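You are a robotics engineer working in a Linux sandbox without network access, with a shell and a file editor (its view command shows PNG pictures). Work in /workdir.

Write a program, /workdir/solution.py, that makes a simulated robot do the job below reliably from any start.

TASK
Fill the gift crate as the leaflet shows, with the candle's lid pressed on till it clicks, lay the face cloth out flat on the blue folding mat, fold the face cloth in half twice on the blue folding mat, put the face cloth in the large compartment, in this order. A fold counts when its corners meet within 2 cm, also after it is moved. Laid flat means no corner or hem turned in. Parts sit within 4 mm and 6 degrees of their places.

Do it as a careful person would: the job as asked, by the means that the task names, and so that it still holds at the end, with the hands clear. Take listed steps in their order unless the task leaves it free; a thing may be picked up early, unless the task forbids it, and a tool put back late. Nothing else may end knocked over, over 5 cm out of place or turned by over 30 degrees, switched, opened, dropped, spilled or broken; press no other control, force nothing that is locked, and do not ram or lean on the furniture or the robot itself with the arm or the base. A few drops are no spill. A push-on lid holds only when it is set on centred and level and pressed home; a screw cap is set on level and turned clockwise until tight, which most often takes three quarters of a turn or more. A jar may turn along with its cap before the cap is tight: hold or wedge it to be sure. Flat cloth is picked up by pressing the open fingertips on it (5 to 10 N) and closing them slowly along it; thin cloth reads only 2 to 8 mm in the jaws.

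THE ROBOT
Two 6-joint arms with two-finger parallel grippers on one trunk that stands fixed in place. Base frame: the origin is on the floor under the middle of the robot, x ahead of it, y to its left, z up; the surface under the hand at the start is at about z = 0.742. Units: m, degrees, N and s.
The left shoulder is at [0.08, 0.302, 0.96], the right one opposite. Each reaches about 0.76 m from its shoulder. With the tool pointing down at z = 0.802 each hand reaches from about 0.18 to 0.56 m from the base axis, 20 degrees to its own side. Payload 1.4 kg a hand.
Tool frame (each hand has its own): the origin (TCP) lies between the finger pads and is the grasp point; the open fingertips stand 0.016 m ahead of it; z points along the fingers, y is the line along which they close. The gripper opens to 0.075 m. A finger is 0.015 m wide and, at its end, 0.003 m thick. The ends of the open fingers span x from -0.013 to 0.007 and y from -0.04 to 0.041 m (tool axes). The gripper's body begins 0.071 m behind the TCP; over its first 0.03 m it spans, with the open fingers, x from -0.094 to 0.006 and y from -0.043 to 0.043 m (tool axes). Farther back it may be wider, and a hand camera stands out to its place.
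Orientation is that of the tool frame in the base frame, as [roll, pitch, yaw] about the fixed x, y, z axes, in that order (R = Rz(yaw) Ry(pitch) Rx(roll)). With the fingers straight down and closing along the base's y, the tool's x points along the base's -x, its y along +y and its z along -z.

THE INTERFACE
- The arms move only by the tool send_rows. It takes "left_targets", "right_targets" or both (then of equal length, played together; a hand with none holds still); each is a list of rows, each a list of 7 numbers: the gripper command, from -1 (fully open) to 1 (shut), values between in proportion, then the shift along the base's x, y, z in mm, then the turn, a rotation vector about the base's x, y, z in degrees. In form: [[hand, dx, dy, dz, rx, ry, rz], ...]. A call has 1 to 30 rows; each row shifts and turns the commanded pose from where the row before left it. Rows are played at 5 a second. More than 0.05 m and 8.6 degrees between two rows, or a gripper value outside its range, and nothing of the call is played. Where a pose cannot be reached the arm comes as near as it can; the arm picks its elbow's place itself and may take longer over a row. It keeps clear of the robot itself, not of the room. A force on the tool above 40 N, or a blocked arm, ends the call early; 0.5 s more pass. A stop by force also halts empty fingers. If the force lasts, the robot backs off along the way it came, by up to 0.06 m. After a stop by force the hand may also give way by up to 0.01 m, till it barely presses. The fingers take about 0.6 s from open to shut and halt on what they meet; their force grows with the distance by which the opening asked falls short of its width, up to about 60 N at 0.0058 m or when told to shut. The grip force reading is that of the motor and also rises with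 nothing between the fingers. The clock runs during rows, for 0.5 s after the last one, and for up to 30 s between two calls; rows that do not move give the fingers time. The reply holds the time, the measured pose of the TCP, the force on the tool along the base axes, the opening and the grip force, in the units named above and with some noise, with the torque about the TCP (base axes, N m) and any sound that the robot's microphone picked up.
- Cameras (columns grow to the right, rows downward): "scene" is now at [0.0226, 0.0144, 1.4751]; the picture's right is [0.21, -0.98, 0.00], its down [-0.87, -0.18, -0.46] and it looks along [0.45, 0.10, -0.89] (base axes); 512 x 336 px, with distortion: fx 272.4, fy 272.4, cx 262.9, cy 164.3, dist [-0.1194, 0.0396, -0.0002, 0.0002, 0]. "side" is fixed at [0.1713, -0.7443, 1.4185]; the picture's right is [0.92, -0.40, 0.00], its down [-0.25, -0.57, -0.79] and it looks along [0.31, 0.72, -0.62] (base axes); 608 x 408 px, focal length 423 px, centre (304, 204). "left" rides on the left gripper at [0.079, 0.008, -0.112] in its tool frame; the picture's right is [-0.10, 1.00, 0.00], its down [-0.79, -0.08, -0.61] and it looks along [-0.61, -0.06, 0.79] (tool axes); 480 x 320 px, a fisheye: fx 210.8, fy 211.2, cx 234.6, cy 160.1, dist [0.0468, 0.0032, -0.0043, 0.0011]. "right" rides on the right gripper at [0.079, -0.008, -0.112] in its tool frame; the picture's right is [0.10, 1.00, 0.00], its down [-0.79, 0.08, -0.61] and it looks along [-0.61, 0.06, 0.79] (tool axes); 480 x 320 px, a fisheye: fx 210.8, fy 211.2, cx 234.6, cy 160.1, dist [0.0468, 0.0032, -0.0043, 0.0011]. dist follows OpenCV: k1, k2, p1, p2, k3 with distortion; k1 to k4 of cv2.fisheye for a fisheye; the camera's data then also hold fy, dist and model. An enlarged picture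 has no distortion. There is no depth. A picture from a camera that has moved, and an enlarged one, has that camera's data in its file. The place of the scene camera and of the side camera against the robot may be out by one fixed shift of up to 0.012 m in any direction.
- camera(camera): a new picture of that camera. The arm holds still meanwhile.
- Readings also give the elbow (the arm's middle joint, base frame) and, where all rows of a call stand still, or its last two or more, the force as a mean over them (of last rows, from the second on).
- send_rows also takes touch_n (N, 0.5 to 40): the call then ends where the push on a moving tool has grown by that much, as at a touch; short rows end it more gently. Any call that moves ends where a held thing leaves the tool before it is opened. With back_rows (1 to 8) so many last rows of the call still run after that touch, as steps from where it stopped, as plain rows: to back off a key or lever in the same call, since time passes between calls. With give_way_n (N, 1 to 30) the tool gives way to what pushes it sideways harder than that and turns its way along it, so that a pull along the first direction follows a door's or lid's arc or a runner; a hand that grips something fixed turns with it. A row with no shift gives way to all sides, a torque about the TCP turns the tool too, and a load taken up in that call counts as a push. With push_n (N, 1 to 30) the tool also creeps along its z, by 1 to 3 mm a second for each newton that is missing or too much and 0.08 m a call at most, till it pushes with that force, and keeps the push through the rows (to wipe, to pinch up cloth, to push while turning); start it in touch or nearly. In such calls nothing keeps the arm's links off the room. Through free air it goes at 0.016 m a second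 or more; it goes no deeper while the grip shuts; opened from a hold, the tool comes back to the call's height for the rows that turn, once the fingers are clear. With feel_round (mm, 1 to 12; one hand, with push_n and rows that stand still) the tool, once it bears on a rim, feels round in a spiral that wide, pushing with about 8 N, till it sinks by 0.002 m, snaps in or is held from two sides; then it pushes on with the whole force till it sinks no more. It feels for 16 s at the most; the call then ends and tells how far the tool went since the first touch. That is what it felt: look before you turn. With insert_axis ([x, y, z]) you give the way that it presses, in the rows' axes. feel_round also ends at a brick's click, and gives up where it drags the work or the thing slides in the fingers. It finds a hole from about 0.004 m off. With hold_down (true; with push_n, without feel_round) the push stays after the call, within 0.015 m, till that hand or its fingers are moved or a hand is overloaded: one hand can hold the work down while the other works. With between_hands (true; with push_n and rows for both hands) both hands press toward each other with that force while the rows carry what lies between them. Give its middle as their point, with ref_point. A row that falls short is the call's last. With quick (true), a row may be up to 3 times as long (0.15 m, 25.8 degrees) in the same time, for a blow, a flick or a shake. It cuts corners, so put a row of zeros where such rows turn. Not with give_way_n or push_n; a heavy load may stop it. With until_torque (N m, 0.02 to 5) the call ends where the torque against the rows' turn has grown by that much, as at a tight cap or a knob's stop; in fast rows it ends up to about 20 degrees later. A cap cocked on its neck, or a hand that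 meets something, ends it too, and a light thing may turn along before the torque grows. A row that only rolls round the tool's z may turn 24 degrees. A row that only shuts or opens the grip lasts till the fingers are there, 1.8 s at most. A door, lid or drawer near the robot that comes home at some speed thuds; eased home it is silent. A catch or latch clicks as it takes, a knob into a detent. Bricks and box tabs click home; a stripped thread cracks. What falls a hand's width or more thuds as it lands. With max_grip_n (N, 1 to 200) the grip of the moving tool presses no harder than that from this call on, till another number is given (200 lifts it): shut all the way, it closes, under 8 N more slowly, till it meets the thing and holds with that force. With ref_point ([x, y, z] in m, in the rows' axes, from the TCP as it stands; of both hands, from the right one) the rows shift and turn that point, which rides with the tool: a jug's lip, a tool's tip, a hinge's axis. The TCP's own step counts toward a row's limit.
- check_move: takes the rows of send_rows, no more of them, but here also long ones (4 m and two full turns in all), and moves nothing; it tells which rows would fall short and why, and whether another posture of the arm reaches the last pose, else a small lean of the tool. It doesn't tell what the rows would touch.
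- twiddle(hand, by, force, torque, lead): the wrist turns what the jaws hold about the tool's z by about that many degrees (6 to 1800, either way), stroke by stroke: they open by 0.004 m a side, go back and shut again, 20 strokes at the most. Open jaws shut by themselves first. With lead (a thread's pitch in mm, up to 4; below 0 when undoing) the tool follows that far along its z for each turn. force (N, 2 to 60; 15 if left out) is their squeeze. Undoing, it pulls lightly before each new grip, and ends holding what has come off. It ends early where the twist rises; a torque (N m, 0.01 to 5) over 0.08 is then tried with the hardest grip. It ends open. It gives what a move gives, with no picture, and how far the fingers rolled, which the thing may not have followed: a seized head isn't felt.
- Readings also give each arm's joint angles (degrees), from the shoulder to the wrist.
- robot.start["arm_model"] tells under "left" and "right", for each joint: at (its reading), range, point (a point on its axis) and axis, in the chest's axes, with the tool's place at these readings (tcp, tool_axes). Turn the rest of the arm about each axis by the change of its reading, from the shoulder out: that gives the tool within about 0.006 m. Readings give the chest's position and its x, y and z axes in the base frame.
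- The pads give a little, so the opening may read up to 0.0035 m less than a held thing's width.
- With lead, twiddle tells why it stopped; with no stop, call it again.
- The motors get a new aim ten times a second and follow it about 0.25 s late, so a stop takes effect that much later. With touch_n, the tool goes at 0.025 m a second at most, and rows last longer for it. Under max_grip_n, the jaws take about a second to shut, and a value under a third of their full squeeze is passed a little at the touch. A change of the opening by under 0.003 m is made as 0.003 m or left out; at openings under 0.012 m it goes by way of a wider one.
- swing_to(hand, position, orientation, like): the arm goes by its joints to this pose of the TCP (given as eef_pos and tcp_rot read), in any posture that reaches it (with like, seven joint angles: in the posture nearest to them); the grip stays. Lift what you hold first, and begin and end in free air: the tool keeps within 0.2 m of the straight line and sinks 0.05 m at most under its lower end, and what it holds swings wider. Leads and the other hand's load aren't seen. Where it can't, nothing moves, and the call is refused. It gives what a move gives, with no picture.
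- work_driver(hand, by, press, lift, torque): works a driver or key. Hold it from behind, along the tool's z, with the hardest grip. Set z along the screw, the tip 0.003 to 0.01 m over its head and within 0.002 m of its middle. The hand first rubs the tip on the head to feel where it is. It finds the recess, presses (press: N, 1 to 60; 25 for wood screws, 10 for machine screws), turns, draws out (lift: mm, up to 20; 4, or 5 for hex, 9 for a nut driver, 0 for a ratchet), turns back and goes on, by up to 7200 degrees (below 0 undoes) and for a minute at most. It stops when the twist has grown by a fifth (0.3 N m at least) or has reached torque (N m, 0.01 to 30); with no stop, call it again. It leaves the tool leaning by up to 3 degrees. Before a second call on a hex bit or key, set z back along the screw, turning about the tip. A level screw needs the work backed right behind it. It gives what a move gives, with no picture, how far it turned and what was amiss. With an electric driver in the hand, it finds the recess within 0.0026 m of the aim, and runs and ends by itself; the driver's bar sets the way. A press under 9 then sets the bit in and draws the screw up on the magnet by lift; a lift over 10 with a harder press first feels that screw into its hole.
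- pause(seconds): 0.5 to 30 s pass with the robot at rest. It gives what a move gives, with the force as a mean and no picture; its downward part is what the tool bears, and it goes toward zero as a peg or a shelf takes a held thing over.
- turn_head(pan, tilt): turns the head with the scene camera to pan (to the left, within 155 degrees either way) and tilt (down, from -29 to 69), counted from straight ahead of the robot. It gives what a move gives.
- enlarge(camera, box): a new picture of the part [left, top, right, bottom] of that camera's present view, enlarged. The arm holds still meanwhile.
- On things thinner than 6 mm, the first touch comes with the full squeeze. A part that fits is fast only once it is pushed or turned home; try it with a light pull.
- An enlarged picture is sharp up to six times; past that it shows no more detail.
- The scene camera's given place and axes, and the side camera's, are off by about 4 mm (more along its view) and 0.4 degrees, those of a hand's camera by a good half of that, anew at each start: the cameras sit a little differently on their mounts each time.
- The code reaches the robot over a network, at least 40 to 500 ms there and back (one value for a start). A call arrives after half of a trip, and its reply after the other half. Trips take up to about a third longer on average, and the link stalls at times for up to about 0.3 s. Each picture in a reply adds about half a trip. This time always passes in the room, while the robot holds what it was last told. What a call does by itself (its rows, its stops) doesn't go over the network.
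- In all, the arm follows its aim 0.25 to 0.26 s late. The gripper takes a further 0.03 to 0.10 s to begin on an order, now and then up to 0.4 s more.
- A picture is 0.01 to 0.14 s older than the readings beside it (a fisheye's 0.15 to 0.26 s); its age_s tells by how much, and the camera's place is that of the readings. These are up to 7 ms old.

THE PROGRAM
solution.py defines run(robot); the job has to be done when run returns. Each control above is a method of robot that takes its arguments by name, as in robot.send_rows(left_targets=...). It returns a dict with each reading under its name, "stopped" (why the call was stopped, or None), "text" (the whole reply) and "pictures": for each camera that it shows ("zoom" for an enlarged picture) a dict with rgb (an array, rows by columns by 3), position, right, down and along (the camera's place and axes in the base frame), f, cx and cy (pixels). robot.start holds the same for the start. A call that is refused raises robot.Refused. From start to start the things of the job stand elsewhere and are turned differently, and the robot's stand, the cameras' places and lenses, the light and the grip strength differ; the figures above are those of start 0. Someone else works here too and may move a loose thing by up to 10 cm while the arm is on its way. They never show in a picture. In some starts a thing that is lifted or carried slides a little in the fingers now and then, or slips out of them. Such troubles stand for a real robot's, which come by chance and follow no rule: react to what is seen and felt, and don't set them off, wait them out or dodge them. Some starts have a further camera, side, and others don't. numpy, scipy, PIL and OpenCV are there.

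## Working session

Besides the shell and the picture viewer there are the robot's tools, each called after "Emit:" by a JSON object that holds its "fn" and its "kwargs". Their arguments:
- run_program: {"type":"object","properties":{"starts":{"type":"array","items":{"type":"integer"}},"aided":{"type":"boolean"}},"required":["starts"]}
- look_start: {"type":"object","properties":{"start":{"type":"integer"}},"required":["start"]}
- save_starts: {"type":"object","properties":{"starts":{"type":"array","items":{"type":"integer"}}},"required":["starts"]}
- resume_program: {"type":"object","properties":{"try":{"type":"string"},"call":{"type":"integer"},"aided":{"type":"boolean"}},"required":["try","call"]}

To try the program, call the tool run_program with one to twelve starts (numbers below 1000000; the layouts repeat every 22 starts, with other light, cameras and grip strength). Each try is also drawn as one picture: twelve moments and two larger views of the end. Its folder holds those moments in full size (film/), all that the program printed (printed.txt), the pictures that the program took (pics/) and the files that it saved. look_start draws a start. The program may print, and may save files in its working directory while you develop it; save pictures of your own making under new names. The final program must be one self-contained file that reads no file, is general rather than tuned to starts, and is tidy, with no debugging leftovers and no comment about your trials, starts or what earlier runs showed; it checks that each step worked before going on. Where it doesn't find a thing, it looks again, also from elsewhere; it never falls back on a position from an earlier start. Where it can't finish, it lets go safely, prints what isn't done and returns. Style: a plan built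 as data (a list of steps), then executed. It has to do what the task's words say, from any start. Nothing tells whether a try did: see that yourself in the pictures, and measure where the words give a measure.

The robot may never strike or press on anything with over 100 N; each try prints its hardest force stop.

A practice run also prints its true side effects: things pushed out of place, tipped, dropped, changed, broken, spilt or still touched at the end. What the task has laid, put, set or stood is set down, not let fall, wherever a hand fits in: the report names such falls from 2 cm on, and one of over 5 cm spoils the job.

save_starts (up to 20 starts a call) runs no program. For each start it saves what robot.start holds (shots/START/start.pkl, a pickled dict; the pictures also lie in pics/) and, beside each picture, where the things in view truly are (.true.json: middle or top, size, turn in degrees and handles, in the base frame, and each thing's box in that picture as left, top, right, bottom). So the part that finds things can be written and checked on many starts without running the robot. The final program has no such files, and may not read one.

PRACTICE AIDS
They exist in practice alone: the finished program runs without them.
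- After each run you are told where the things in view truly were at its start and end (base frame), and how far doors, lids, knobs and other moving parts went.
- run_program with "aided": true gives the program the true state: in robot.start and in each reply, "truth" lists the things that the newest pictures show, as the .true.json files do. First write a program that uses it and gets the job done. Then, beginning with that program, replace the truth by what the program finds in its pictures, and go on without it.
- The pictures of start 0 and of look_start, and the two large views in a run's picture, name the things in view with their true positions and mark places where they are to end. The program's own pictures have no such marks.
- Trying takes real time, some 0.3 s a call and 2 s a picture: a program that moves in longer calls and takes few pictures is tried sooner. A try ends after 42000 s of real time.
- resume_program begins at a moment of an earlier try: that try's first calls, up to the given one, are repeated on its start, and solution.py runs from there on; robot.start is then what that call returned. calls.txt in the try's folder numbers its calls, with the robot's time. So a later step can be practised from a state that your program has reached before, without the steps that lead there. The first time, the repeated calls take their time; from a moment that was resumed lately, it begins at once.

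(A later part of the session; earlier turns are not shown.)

View /workdir/view/scenes0.png

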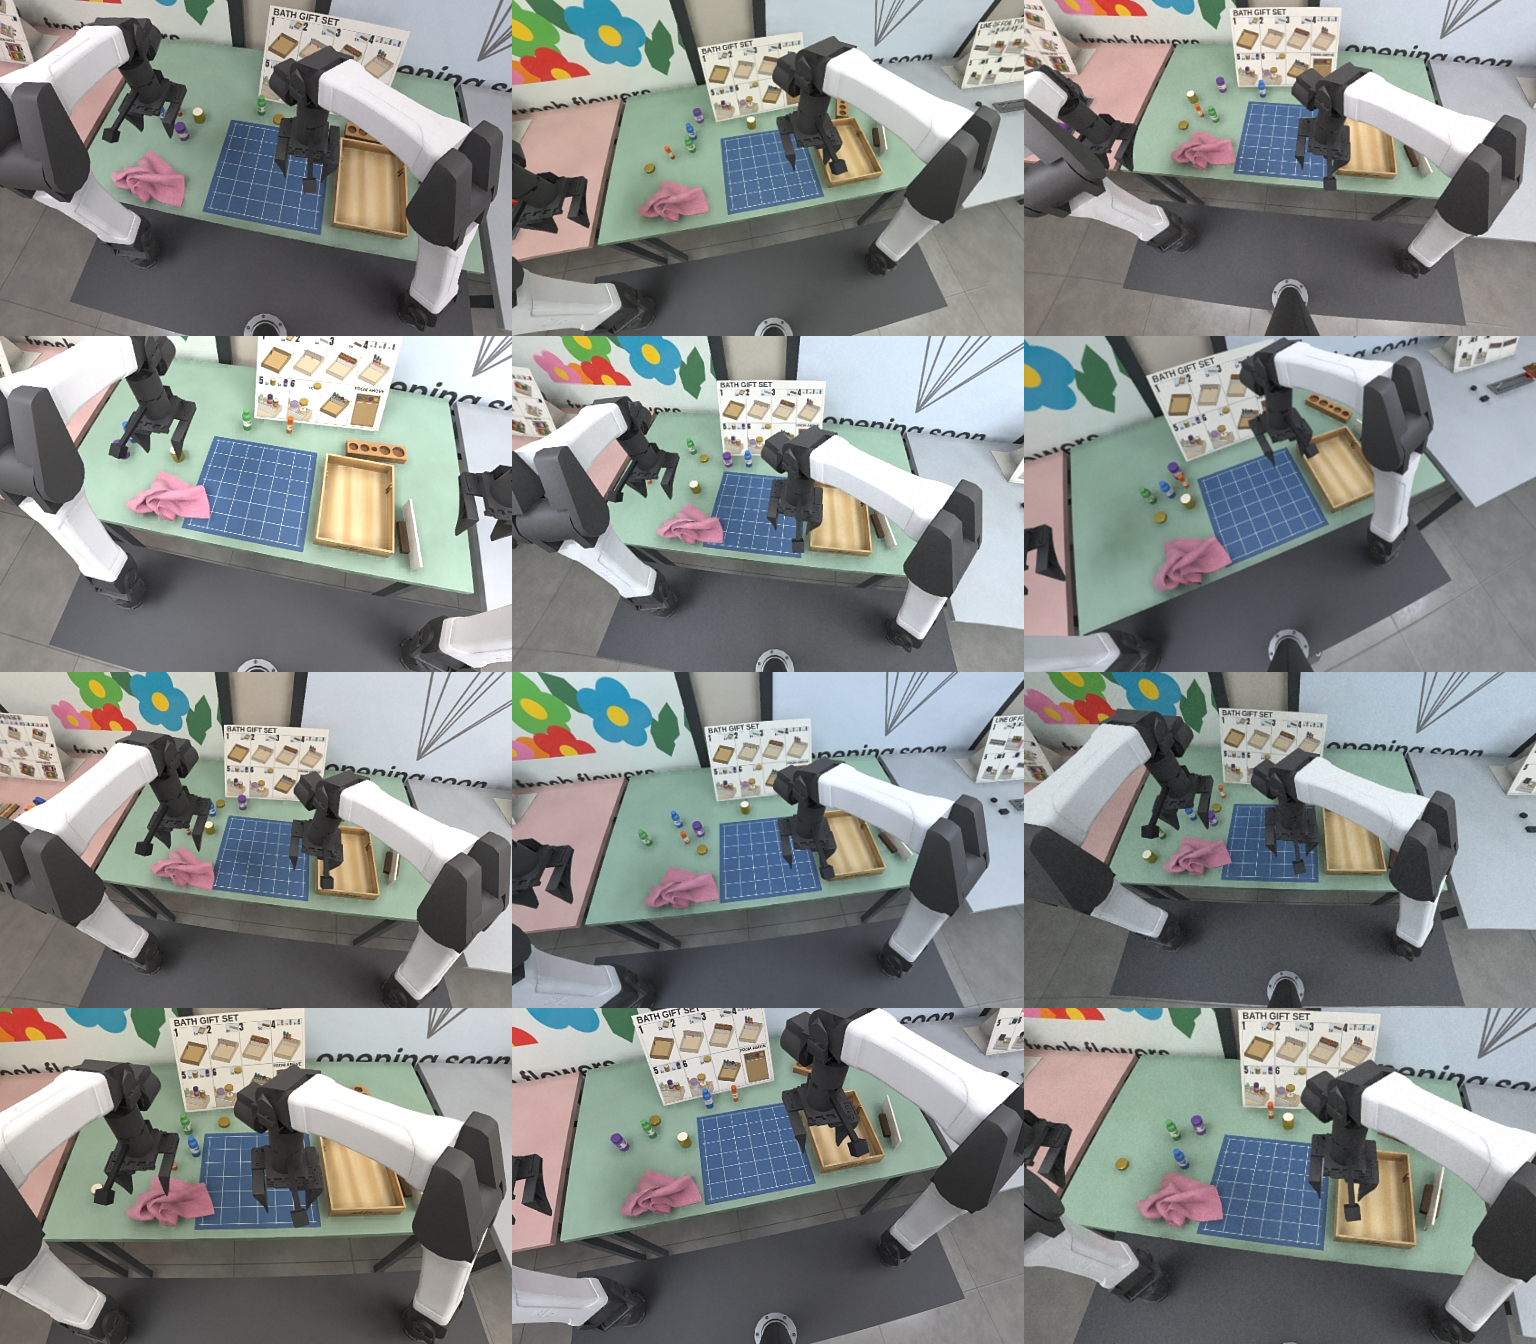

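View /workdir/view/scenes1.png

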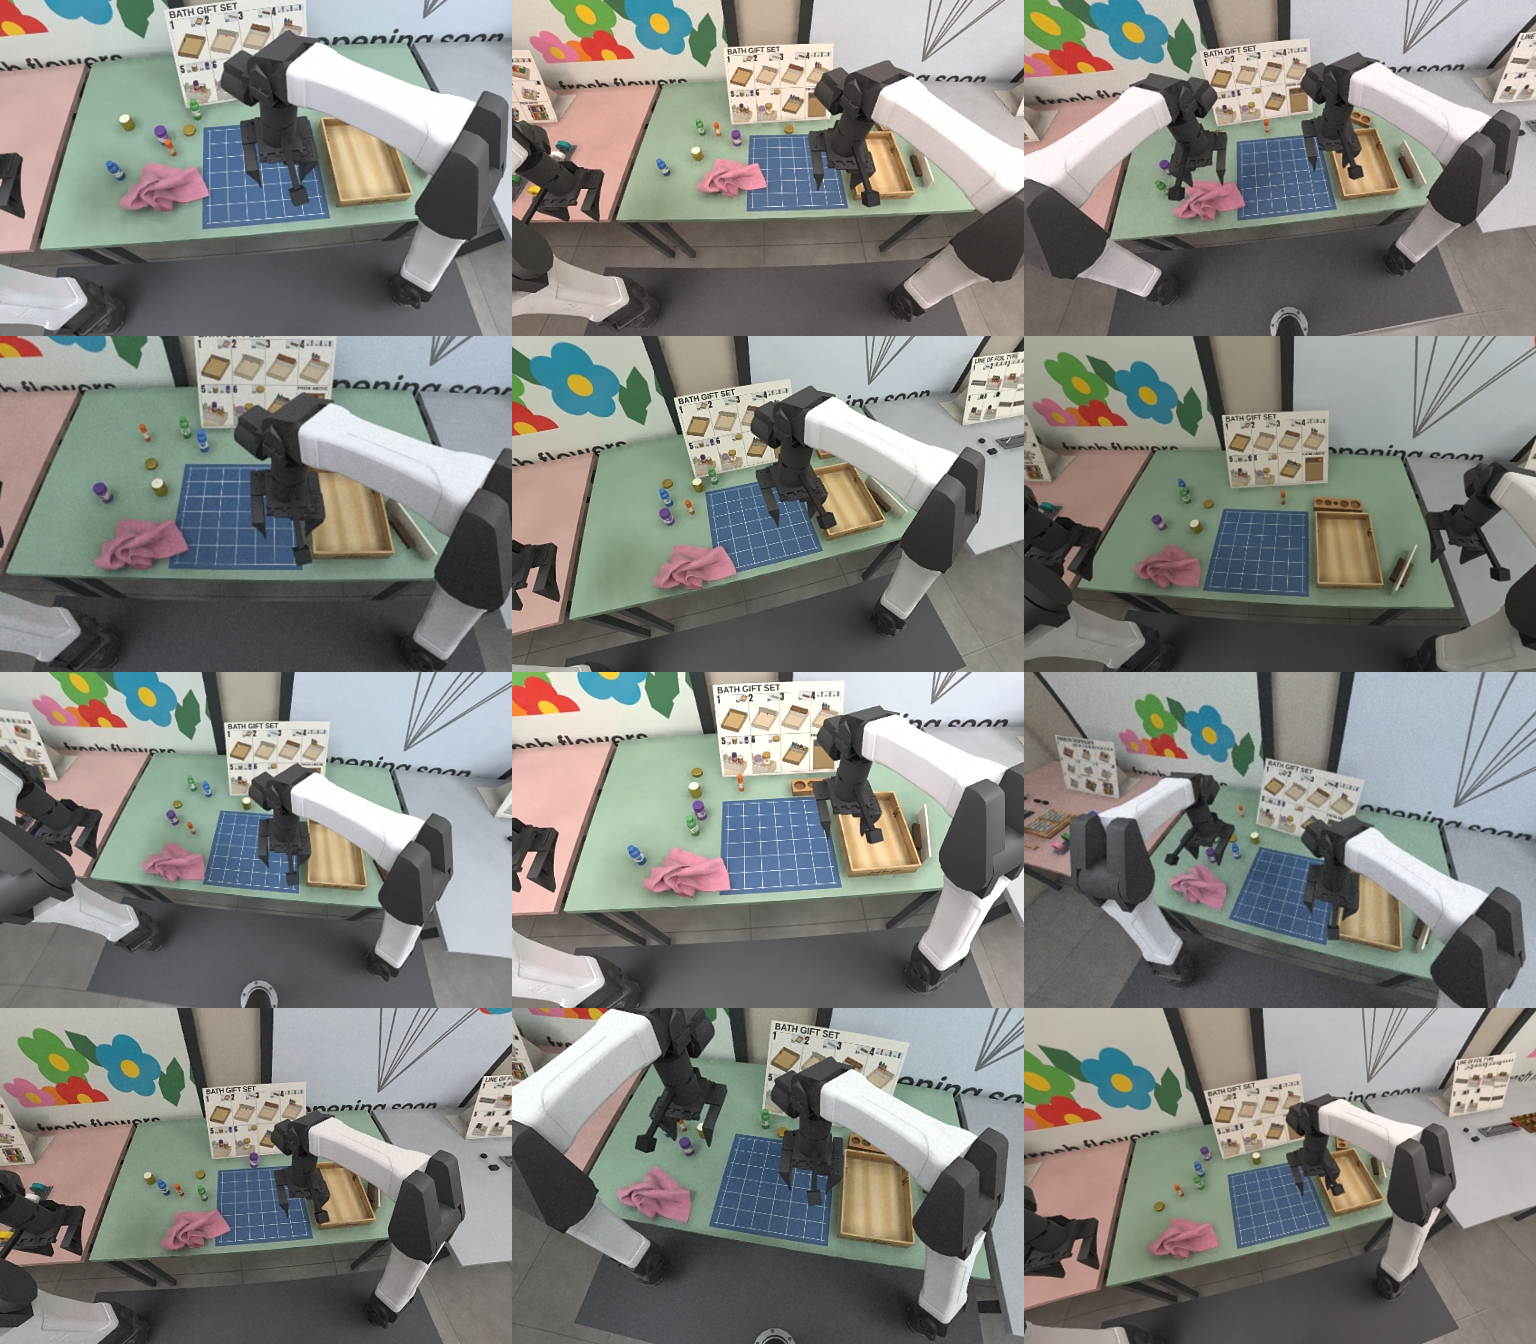

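```bash
cd /workdir; cat > solution.py <<'E'
import numpy as np, time, pickle, cv2
def proj(c,P):
    P=np.atleast_2d(P)-c['position']
    x=P@c['right']/(P@c['along']); y=P@c['down']/(P@c['along'])
    if c.get('model')=='radial':
        k=c['dist']; r=x*x+y*y; s=1+k[0]*r+k[1]*r*r; x=x*s;y=y*s
    return np.c_[c['f']*x+c['cx'],c['f']*y+c['cy']]
def run(robot):
    s=robot.start
    print(s.get('truth'))
    c=s['pictures']['scene']
    out=[]
    def enl(box,cam='scene'):
        t=time.time()
        r=robot.enlarge(camera=cam,box=[int(b) for b in box])
        p=r['pictures']['zoom']
        print(box,time.time()-t,{a:(b if a!='rgb' else b.shape) for a,b in p.items()}, r['text'])
        out.append(p)
    enl([250,0,390,100])
    r=robot.turn_head(pan=5,tilt=45)
    print(r['text'], r.keys(), r['pictures'].keys())
    c=robot.camera(camera='scene')['pictures']['scene']
    u,v=proj(c,[0.78,0.0,0.87])[0]
    enl([u-75,v-60,u+75,v+60])
    for du in (-35,30):
        for dv in (-25,25):
            enl([u+du-42,v+dv-28,u+du+42,v+dv+28])
    for P,h in (([0.632,-0.236,0.753],42),([0.43,-0.18,0.76],75),([0.5,-0.18,0.76],42),([0.36,-0.335,0.77],55),([0.331,0.354,0.763],55),([0.652,0.12,0.78],42)):
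        u,v=proj(c,P)[0]
        enl([u-h,v-h*.8,u+h,v+h*.8])
    t=time.time()
    r=robot.send_rows(left_targets=[[-1,-10,0,5,0,0,0]]*10)
    print(time.time()-t,r['text'],r.keys(),r['pictures'].keys())
    t=time.time()
    r=robot.pause(seconds=10)
    print(time.time()-t,r['text'],r.keys(),r['pictures'].keys())
    r=robot.check_move(left_targets=[[-1,100,0,0,0,0,0]]*5)
    print(r)
    for P,h in (([0.49,0.371,0.762],30),([0.5,0.55,0.77],30),([0.644,0.48,0.746],30)):
        u,v=proj(c,P)[0]
        enl([u-h,v-h*.8,u+h,v+h*.8])
    enl([140,100,340,300],'left')
    pickle.dump(out,open('zooms.pkl','wb'))
E
```

```text
(no output)
```

Emit:
{"fn": "run_program", "kwargs": {"starts": [3], "aided": true}}

```text
start 3: the program ran to its end; ended at 22 s after 21 calls; force stops 0; side effects: none; picture: runs/003_start3/film.png
truly, at the start (base frame, m): crate divider middle [0.36, -0.335, 0.771], turned 7.0 degrees; cork insert middle [0.632, -0.236, 0.753], turned -86.0 degrees; shower gel bottle middle [0.53, 0.546, 0.781], turned -115.0 degrees; lotion bottle middle [0.652, 0.186, 0.781], turned -167.0 degrees; lip balm stick middle [0.662, 0.047, 0.774], turned 157.0 degrees; bath salts jar middle [0.465, 0.551, 0.771], turned 179.0 degrees; travel candle middle [0.49, 0.371, 0.762], turned -37.0 degrees; candle lid middle [0.644, 0.48, 0.746], turned -135.0 degrees; face cloth middle [0.331, 0.354, 0.763], its own corners [[0.355, 0.427, 0.743], [0.283, 0.362, 0.743], [0.308, 0.214, 0.745], [0.428, 0.409, 0.745]], 33% lying open; blue folding mat top [0.43, 0.115, 0.742], turned -90.0 degrees; large compartment top [0.395, -0.18, 0.745], turned -90.0 degrees; divider holder middle [0.36, -0.335, 0.748], turned 7.0 degrees; gift crate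 middle [0.43, -0.18, 0.763], turned -90.0 degrees
truly, at the end (base frame, m): crate divider middle [0.36, -0.335, 0.771], turned 7.0 degrees; cork insert middle [0.632, -0.236, 0.753], turned -86.0 degrees; shower gel bottle middle [0.53, 0.546, 0.781], turned -115.0 degrees; lotion bottle middle [0.652, 0.186, 0.781], turned -167.0 degrees; lip balm stick middle [0.662, 0.047, 0.774], turned 157.0 degrees; bath salts jar middle [0.465, 0.551, 0.771], turned 179.0 degrees; travel candle middle [0.49, 0.371, 0.762], turned -37.0 degrees; candle lid middle [0.644, 0.48, 0.746], turned -135.0 degrees; face cloth middle [0.331, 0.354, 0.763], its own corners [[0.355, 0.427, 0.743], [0.283, 0.362, 0.743], [0.308, 0.214, 0.745], [0.428, 0.409, 0.745]], 33% lying open; blue folding mat top [0.43, 0.115, 0.742], turned -90.0 degrees; large compartment top [0.395, -0.18, 0.745], turned -90.0 degrees; divider holder middle [0.36, -0.335, 0.748], turned 7.0 degrees; gift crate middle [0.43, -0.18, 0.763], turned -90.0 degrees
 [0.74, 0.753]}, {'name': 'face cloth', 'centre': [0.331, 0.354, 0.763], 'corners': [[0.288, 0.452, 0.766], [0.308, 0.214, 0.745], [0.36, 0.234, 0.747], [0.428, 0.409, 0.745]], 'top_z': 0.8, 'own_corners': [[0.355, 0.427, 0.743], [0.283, 0.362, 0.743], [0.308, 0.214, 0.745], [0.428, 0.409, 0.745]], 'lies_open': 0.33}, {'name': 'blue folding mat', 'top': [0.43, 0.115, 0.742], 'size': [0.34, 0.33], 'yaw': -90.0}, {'name': 'large compartment', 'top': [0.395, -0.18, 0.745], 'size': [0.186, 0.186], 'yaw': -90.0}, {'name': 'divider holder', 'centre': [0.36, -0.335, 0.748], 'size': [0.09, 0.05, 0.017], 'yaw': 7.0, 'tilt': 0, 'foot_top_z': [0.74, 0.757]}, {'name': 'gift crate', 'centre': [0.43, -0.18, 0.763], 'size': [0.204, 0.274, 0.046], 'yaw': -90.0, 'tilt':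 0, 'foot_top_z': [0.74, 0.786]}], 'pictures': {}}
[np.float64(127.21188494818588), np.float64(201.1794157073223), np.float64(187.21188494818588), np.float64(249.1794157073223)] 1.9184913635253906 {'position': array([0.0443, 0.0078, 1.4998]), 'right': array([ 0.0864, -0.9963,  0.    ]), 'down': array([-0.7039, -0.061 , -0.7077]), 'along': array([ 0.705 ,  0.0611, -0.7065]), 'f': 1876.5, 'cx': 969.0, 'cy': -243.3, 'age_s': 0.023, 'rgb': (333, 512, 3)} 6.55 times; it has an f, cx and cy of its own
[np.float64(74.36712154082116), np.float64(191.7823768961906), np.float64(134.36712154082116), np.float64(239.7823768961906)] 2.142817974090576 {'position': array([0.0443, 0.0078, 1.4998]), 'right': array([ 0.0864, -0.9963,  0.    ]), 'down': array([-0.7039, -0.061 , -0.7077]), 'along': array([ 0.705 ,  0.0611, -0.7065]), 'f': 1843.4, 'cx': 1325.0, 'cy': -176.2, 'age_s': 0.024, 'rgb': (333, 512, 3)} 6.44 times; it has an f, cx and cy of its own
[np.float64(113.64060745786003), np.float64(163.81101910710623), np.float64(173.64060745786003), np.float64(211.81101910710623)] 2.414630174636841 {'position': array([0.0443, 0.0078, 1.4998]), 'right': array([ 0.0864, -0.9963,  0.    ]), 'down': array([-0.7039, -0.061 , -0.7077]), 'along': array([ 0.705 ,  0.0611, -0.7065]), 'f': 1914.3, 'cx': 1079.1, 'cy': 9.0, 'age_s': 0.024, 'rgb': (333, 512, 3)} 6.68 times; it has an f, cx and cy of its own
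[140, 100, 340, 300] 2.740510940551758 {'position': array([0.1831, 0.3141, 1.1235]), 'right': array([0.1066, 0.9943, 0.0088]), 'down': array([ 0.7808, -0.0891,  0.6183]), 'along': array([ 0.6156, -0.0591, -0.7859]), 'f': 407.0, 'cx': 224.6, 'cy': 134.9, 'age_s': 0.236, 'rgb': (480, 480, 3)} 1.93 times; it has an f, cx and cy of its own
```

```bash
cd /workdir; ls -R runs/003_start3 | head -70; cat runs/003_start3/calls.txt; tail -n +2 runs/003_start3/printed.txt | cut -c1-700 | grep -v "^\[np"
```

```text
runs/003_start3:
calls.txt
film
film.png
pics
printed.txt
solution.py
zooms.pkl

runs/003_start3/film:
00_0s.png
01_0s.png
02_2s.png
03_2s.png
04_2s.png
05_10s.png
06_10s.png
07_20s.png
08_20s.png
09_20s.png
10_22s.png
11_22s.png

runs/003_start3/pics:
000_left.json
000_left.png
000_right.json
000_right.png
000_scene.json
000_scene.png
000_side.json
000_side.png
001_zoom.json
001_zoom.png
003_scene.json
003_scene.png
004_zoom.json
004_zoom.png
005_zoom.json
005_zoom.png
006_zoom.json
006_zoom.png
007_zoom.json
007_zoom.png
008_zoom.json
008_zoom.png
009_zoom.json
009_zoom.png
010_zoom.json
010_zoom.png
011_zoom.json
011_zoom.png
012_zoom.json
012_zoom.png
013_zoom.json
013_zoom.png
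014_zoom.json
014_zoom.png
020_zoom.json
020_zoom.png
021_zoom.json
021_zoom.png
022_zoom.json
022_zoom.png
023_zoom.json
023_zoom.png
1 0.3 s enlarge
2 2.0 s turn_head
3 2.3 s camera
4 2.7 s enlarge
5 3.2 s enlarge
6 3.6 s enlarge
7 4.0 s enlarge
8 4.4 s enlarge
9 4.8 s enlarge
10 5.2 s enlarge
11 5.6 s enlarge
12 6.0 s enlarge
13 6.4 s enlarge
14 6.8 s enlarge
15 9.7 s send_rows
16 20.5 s pause
17 20.8 s check_move
18 21.0 s enlarge
19 21.4 s enlarge
20 21.8 s enlarge
21 22.2 s enlarge
[250, 0, 390, 100] 1.3637299537658691 {'position': array([0.022 , 0.0142, 1.4748]), 'right': array([ 0.2049, -0.9788,  0.    ]), 'down': array([-0.8698, -0.182 , -0.4586]), 'along': array([ 0.4489,  0.0939, -0.8887]), 'f': 871.8, 'cx': 71.3, 'cy': 529.7, 'age_s': 0.03, 'rgb': (333, 512, 3)} 3.04 times; it has an f, cx and cy of its own
clock: 2.0
left_eef_pos: [0.3621, 0.3064, 0.9626]
left_tcp_rot: [179.7, 0.4, 179.3]
left_wrist_force: [0.2, 0.0, 0.4]
left_wrist_torque: [-0.02, 0.0, 0.01]
left_opening: 0.075
left_grasp_force: 0.1
left_joint angles: [-0.8, 15.9, 0.0, 90.4, 73.4, 90.3, -1.5]
left_elbow: [0.152, 0.3007, 1.214]
right_eef_pos: [0.3016, -0.3866, 0.9607]
right_tcp_rot: [-179.7, -0.6, 179.6]
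right_wrist_force: [-0.3, 0.2, 0.2]
right_wrist_torque: [-0.02, 0.0, -0.03]
right_opening: 0.075
right_grasp_force: 0.0
right_joint angles: [-16.7, 6.4, 0.0, 102.4, 71.7, 90.4, -16.2]
right_elbow: [0.107, -0.3139, 1.222]
chest position: [0.0, 0.0001, 0.96]
chest axes: [[1.0, 0.0, 0.0], [0.0, 1.0, 0.0], [0.0, 0.0, 1.0]]
head pan, tilt: [5.0, 45.0] dict_keys(['stopped', 'text', 'clock', 'left_eef_pos', 'left_tcp_rot', 'left_wrist_force', 'left_wrist_torque', 'left_opening', 'left_grasp_force', 'left_joint angles', 'left_elbow', 'right_eef_pos', 'right_tcp_rot', 'right_wrist_force', 'right_wrist_torque', 'right_opening', 'right_grasp_force', 'right_joint angles', 'right_elbow', 'chest position', 'chest axes', 'head pan, tilt', 'truth', 'pictures']) dict_keys([])
6.407050132751465 clock: 9.7
left_eef_pos: [0.2651, 0.3057, 1.0119]
left_tcp_rot: [179.6, 0.9, 179.4]
left_wrist_force: [1.3, 0.0, 0.2]
left_wrist_torque: [-0.02, -0.05, 0.02]
left_opening: 0.075
left_grasp_force: 0.1
left_joint angles: [-1.0, -5.4, 0.0, 102.3, 82.2, 90.3, -1.6]
left_elbow: [0.0549, 0.3, 1.2231]
right_eef_pos: [0.3016, -0.3866, 0.9606]
right_tcp_rot: [-179.7, -0.6, 179.6]
right_wrist_force: [0.0, -0.5, -0.1]
right_wrist_torque: [0.03, -0.01, 0.01]
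right_opening: 0.075
right_grasp_force: 0.1
right_joint angles: [-16.7, 6.4, 0.0, 102.4, 71.7, 90.4, -16.2]
right_elbow: [0.107, -0.3139, 1.222]
left joints allow a turn about the tool's z of: [120.0, -130.0]
chest position: [0.0, 0.0001, 0.96]
chest axes: [[1.0, 0.0, 0.0], [0.0, 1.0, 0.0], [0.0, 0.0, 1.0]]
head pan, tilt: [5.0, 45.0] dict_keys(['stopped', 'text', 'clock', 'left_eef_pos', 'left_tcp_rot', 'left_wrist_force', 'left_wrist_torque', 'left_opening', 'left_grasp_force', 'left_joint angles', 'left_elbow', 'right_eef_pos', 'right_tcp_rot', 'right_wrist_force', 'right_wrist_torque', 'right_opening', 'right_grasp_force', 'right_joint angles', 'right_elbow', "left joints allow a turn about the tool's z of", 'chest position', 'chest axes', 'head pan, tilt', 'truth', 'pictures']) dict_keys([])
33.91825819015503 clock: 20.5
left_eef_pos: [0.2639, 0.3058, 1.012]
left_tcp_rot: [179.7, 0.7, 179.4]
left_wrist_force: [1.5, -0.7, -0.1]
left_mean force: [1.34, -0.11, 0.51]
left_wrist_torque: [0.0, -0.01, -0.02]
left_opening: 0.075
left_grasp_force: 0.0
left_joint angles: [-1.0, -5.5, 0.0, 102.4, 82.4, 90.3, -1.6]
left_elbow: [0.0549, 0.3, 1.2231]
right_eef_pos: [0.3016, -0.3866, 0.9606]
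right_tcp_rot: [-179.7, -0.6, 179.6]
right_wrist_force: [1.0, 0.7, 0.7]
right_mean force: [-0.01, -0.03, -0.01]
right_wrist_torque: [-0.03, -0.04, 0.01]
right_opening: 0.075
right_grasp_force: 0.1
right_joint angles: [-16.7, 6.4, 0.0, 102.4, 71.7, 90.4, -16.2]
right_elbow: [0.107, -0.3139, 1.222]
chest position: [0.0, 0.0001, 0.96]
chest axes: [[1.0, 0.0, 0.0], [0.0, 1.0, 0.0], [0.0, 0.0, 1.0]]
head pan, tilt: [5.0, 45.0] dict_keys(['stopped', 'text', 'clock', 'left_eef_pos', 'left_tcp_rot', 'left_wrist_force', 'left_mean force', 'left_wrist_torque', 'left_opening', 'left_grasp_force', 'left_joint angles', 'left_elbow', 'right_eef_pos', 'right_tcp_rot', 'right_wrist_force', 'right_mean force', 'right_wrist_torque', 'right_opening', 'right_grasp_force', 'right_joint angles', 'right_elbow', 'chest position', 'chest axes', 'head pan, tilt', 'truth', 'pictures']) dict_keys([])
{'stopped': None, 'text': 'left hand would fall short: row 2, 3, 4, 5 (row 2: joint 4 at its end (1 is at the shoulder); short by 0.064 m and 0.0 degrees; no clear posture reaches the last pose from here)', 'left hand would fall short': 'row 2, 3, 4, 5 (row 2: joint 4 at its end (1 is at the shoulder); short by 0.064 m and 0.0 degrees; no clear posture reaches the last pose from here)', 'truth': [{'name': 'crate divider', 'centre': [0.36, -0.335, 0.771], 'size': [0.19, 0.006, 0.052], 'yaw': 7.0, 'tilt': 0, 'foot_top_z': [0.745, 0.797]}, {'name': 'cork insert', 'centre': [0.632, -0.236, 0.753], 'size': [0.189, 0.052, 0.026], 'yaw': -86.0, 'tilt': 0, 'foot_top_z': [0.74, 0.766]}, {'name': 'sho
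[140, 100, 340, 300] 2.740510940551758 {'position': array([0.1831, 0.3141, 1.1235]), 'right': array([0.1066, 0.9943, 0.0088]), 'down': array([ 0.7808, -0.0891,  0.6183]), 'along': array([ 0.6156, -0.0591, -0.7859]), 'f': 407.0, 'cx': 224.6, 'cy': 134.9, 'age_s': 0.236, 'rgb': (480, 480, 3)} 1.93 times; it has an f, cx and cy of its own
```

```bash
cd /workdir; cat > dev/mont.py <<'E'
import sys
from PIL import Image, ImageDraw
out=sys.argv[1]; cols=int(sys.argv[2]); sc=float(sys.argv[3]); fs=sys.argv[4:]
ims=[Image.open(f).convert('RGB') for f in fs]
ims=[i.resize((int(i.width*sc),int(i.height*sc)),Image.LANCZOS) for i in ims]
w=max(i.width for i in ims);h=max(i.height for i in ims)
M=Image.new('RGB',(w*cols,h*((len(ims)+cols-1)//cols)))
for k,i in enumerate(ims):
    M.paste(i,((k%cols)*w,(k//cols)*h)); ImageDraw.Draw(M).text(((k%cols)*w+2,(k//cols)*h+2),fs[k].split('/')[-1][:-4],fill=(255,0,0))
M.save(out)
E
python3 dev/mont.py view/a.png 2 1.5 runs/003_start3/pics/00{5,7,6,8}_zoom.png; python3 dev/mont.py view/b.png 3 1 runs/003_start3/pics/0{04,09,10,11,12,13,14,20,21,22}_zoom.png
```

```text
(no output)
```

View /workdir/view/a.png

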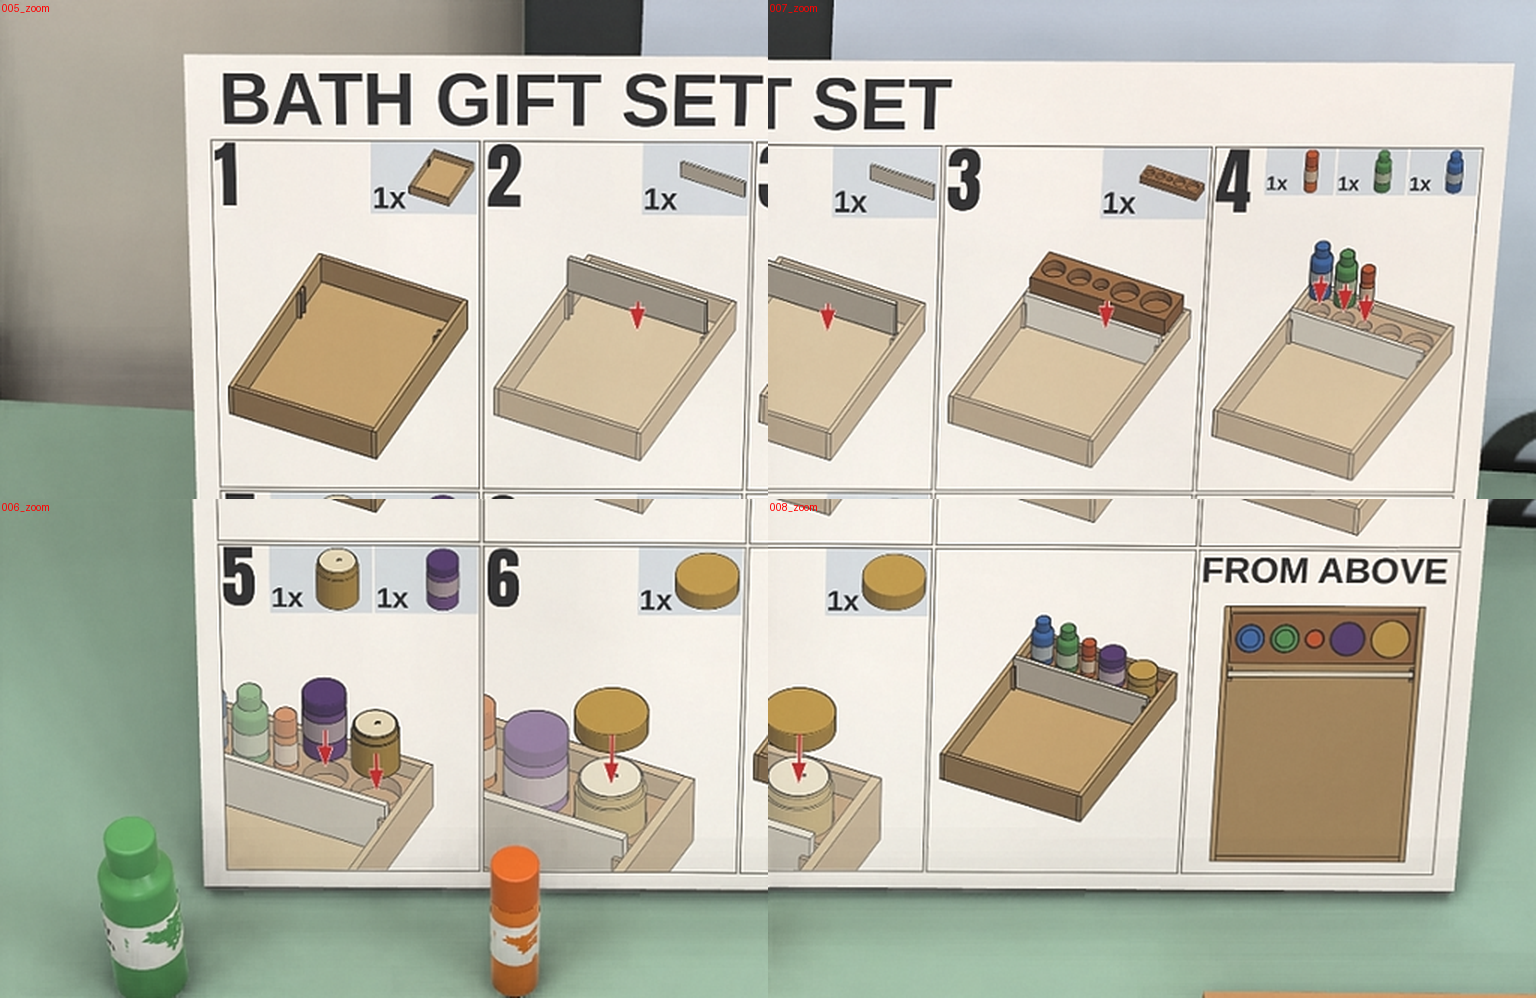

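View /workdir/view/b.png

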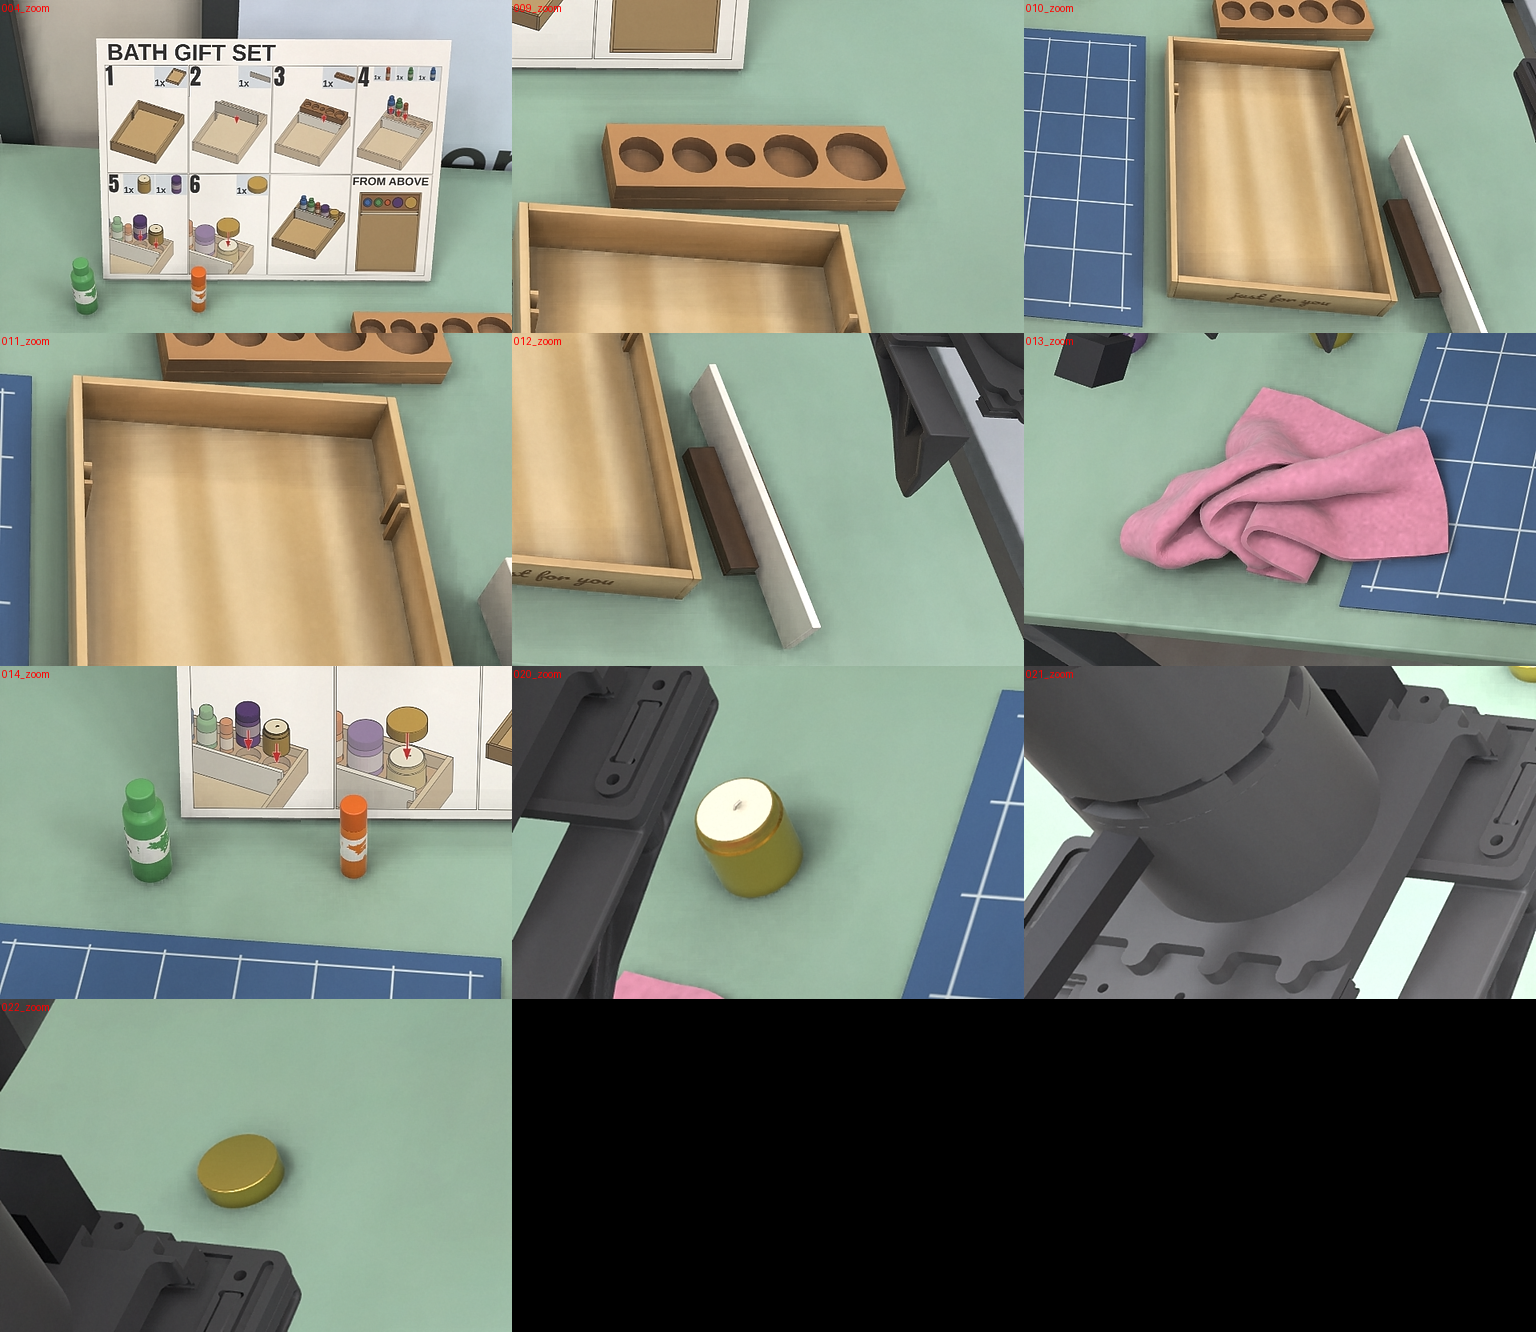

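```bash
cd /workdir
cat > dev/base.py <<'E'
import numpy as np, time, pickle, cv2
from scipy.spatial.transform import Rotation as Rot
def rv(v): return Rot.from_rotvec(v).as_matrix()
def logr(R): return Rot.from_matrix(R).as_rotvec()
def Rz(d): return rv([0,0,np.radians(d)])
def Ry(d): return rv([0,np.radians(d),0])
DOWN=np.diag([-1.,1,-1])
def ori(head=0,tilt=0,roll=0): return Rz(head)@Ry(-tilt)@DOWN@Rz(roll)
def proj(c,P):
    P=np.atleast_2d(P)-c['position']
    x=P@c['right']/(P@c['along']); y=P@c['down']/(P@c['along'])
    if c.get('model')=='radial':
        k=c['dist']; r=x*x+y*y; s=1+k[0]*r+k[1]*r*r; x=x*s;y=y*s
    if c.get('model')=='fisheye':
        k=c['dist']; r=np.hypot(x,y)+1e-12; t=np.arctan(r); s=t*(1+k[0]*t**2+k[1]*t**4+k[2]*t**6+k[3]*t**8)/r; x=x*s;y=y*s
    return np.c_[c['f']*x+c['cx'],c.get('fy',c['f'])*y+c['cy']]
class Bot:
    def __init__(s,robot):
        s.r=robot; s.last=robot.start; s.log=[('start',{},robot.start)]
        s.cmd={h:s.read(h) for h in('left','right')}; s.g={'left':-1,'right':-1}
    def read(s,h): return np.array(s.last[h+'_eef_pos']),Rot.from_euler('xyz',s.last[h+'_tcp_rot'],degrees=True).as_matrix()
    def call(s,name,**k):
        t=time.time()
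        r=getattr(s.r,name)(**k)
        r['wall']=(t,time.time())
        if 'clock' in r: s.last=r
        s.log.append((name,k,r)); return r
    def save(s): pickle.dump(s.log,open('log.pkl','wb'))
    def move(s,step=0.045,hold=0,opts={},**goals):
        n=1
        for h,(p,R) in goals.items():
            n=max(n,np.linalg.norm(p-s.cmd[h][0])/step,np.degrees(np.linalg.norm(logr(R@s.cmd[h][1].T)))/8.3)
        n=int(np.ceil(n)); k={}
        for h,(p,R) in goals.items():
            k[h+'_targets']=[[s.g[h],*((p-s.cmd[h][0])*1000/n),*(np.degrees(logr(R@s.cmd[h][1].T))/n)]]*n+[[s.g[h],0,0,0,0,0,0]]*hold
            k[h+'_targets']=[[float(x) for x in r] for r in k[h+'_targets']]
            s.cmd[h]=(np.array(p,float),R)
        r=s.call('send_rows',**k,**opts)
        for h in goals:
            p,R=s.read(h)
            print(r['clock'],h,'off',np.round((p-s.cmd[h][0])*1000,1),np.round(np.degrees(logr(R@s.cmd[h][1].T)),1),r[h+'_joint angles'],r[h+'_wrist_force'],r['stopped'])
        return r
    def pic(s,c): return s.call('camera',camera=c)['pictures'][c]
    def zoom(s,c,view,P,hw,hh=None):
        u,v=proj(view,P)[0]; hh=hh or hw*.65
        H,W=view['rgb'].shape[:2]
        u=np.clip(u,hw,W-hw);v=np.clip(v,hh,H-hh)
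        return s.call('enlarge',camera=c,box=[int(u-hw),int(v-hh),int(u+hw),int(v+hh)])['pictures']['zoom']
    def truth(s):
        o={}
        for _,_,r in s.log:
            for t in r.get('truth',[]): o[t['name']]=t
        return o
E
cat > solution.py <<'E'
import sys,os; sys.path.insert(0,'/workdir/dev')
from base import *
def run(robot):
    print(os.getcwd(),time.time())
    b=Bot(robot); T=b.truth(); m=np.array(T['blue folding mat']['top'])
    try:
        b.call('turn_head',pan=0,tilt=55)
        park={'left':(np.array([.25,.5,.98]),ori(30)),'right':(np.array([.25,-.55,.98]),ori(-30))}
        b.move(**park)
        sc=b.pic('scene'); print(list(b.log[-1][2].keys()))
        b.zoom('scene',sc,m,95)
        b.zoom('scene',sc,m+[0,-.295,0],85)
        for h,sg in(('right',-1),('left',1)):
            P=[(-.08,.10,.15,0,10,0),(0,.05,.10,-25,25,0),(0,.05,.10,-25,25,50),(-.05,.05,.07,-25,15,-50),(-.1,.03,.07,20,20,0),(-.1,.03,.07,-60,25,0),(-.12,.1,.06,-30,0,0),(-.12,.1,.08,-30,35,0),(0.02,0.02,.08,-30,40,0)]
            if h=='right': P+=[(0,.2,.15,0,20,0),(.09,.295,.11,0,30,0)]
            else: P=P[:7]
            for i,(dx,dy,dz,hd,tl,ro) in enumerate(P):
                b.g[h]=1 if i in(4,5) else (0 if i==6 else -1)
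                b.move(hold=2,**{h:(m+[dx,sg*dy,dz],ori(sg*hd,tl,ro))})
                b.pic(h)
                if i in (2,3,4,5) : b.zoom('scene',sc,b.cmd[h][0]-b.cmd[h][1][:,2]*.04,55)
                if i in (1,3): b.call('pause',seconds=.5); b.pic(h)
            b.move(**{h:park[h]})
    finally: b.save(); print(time.time())
E
```

```text
(no output)
```

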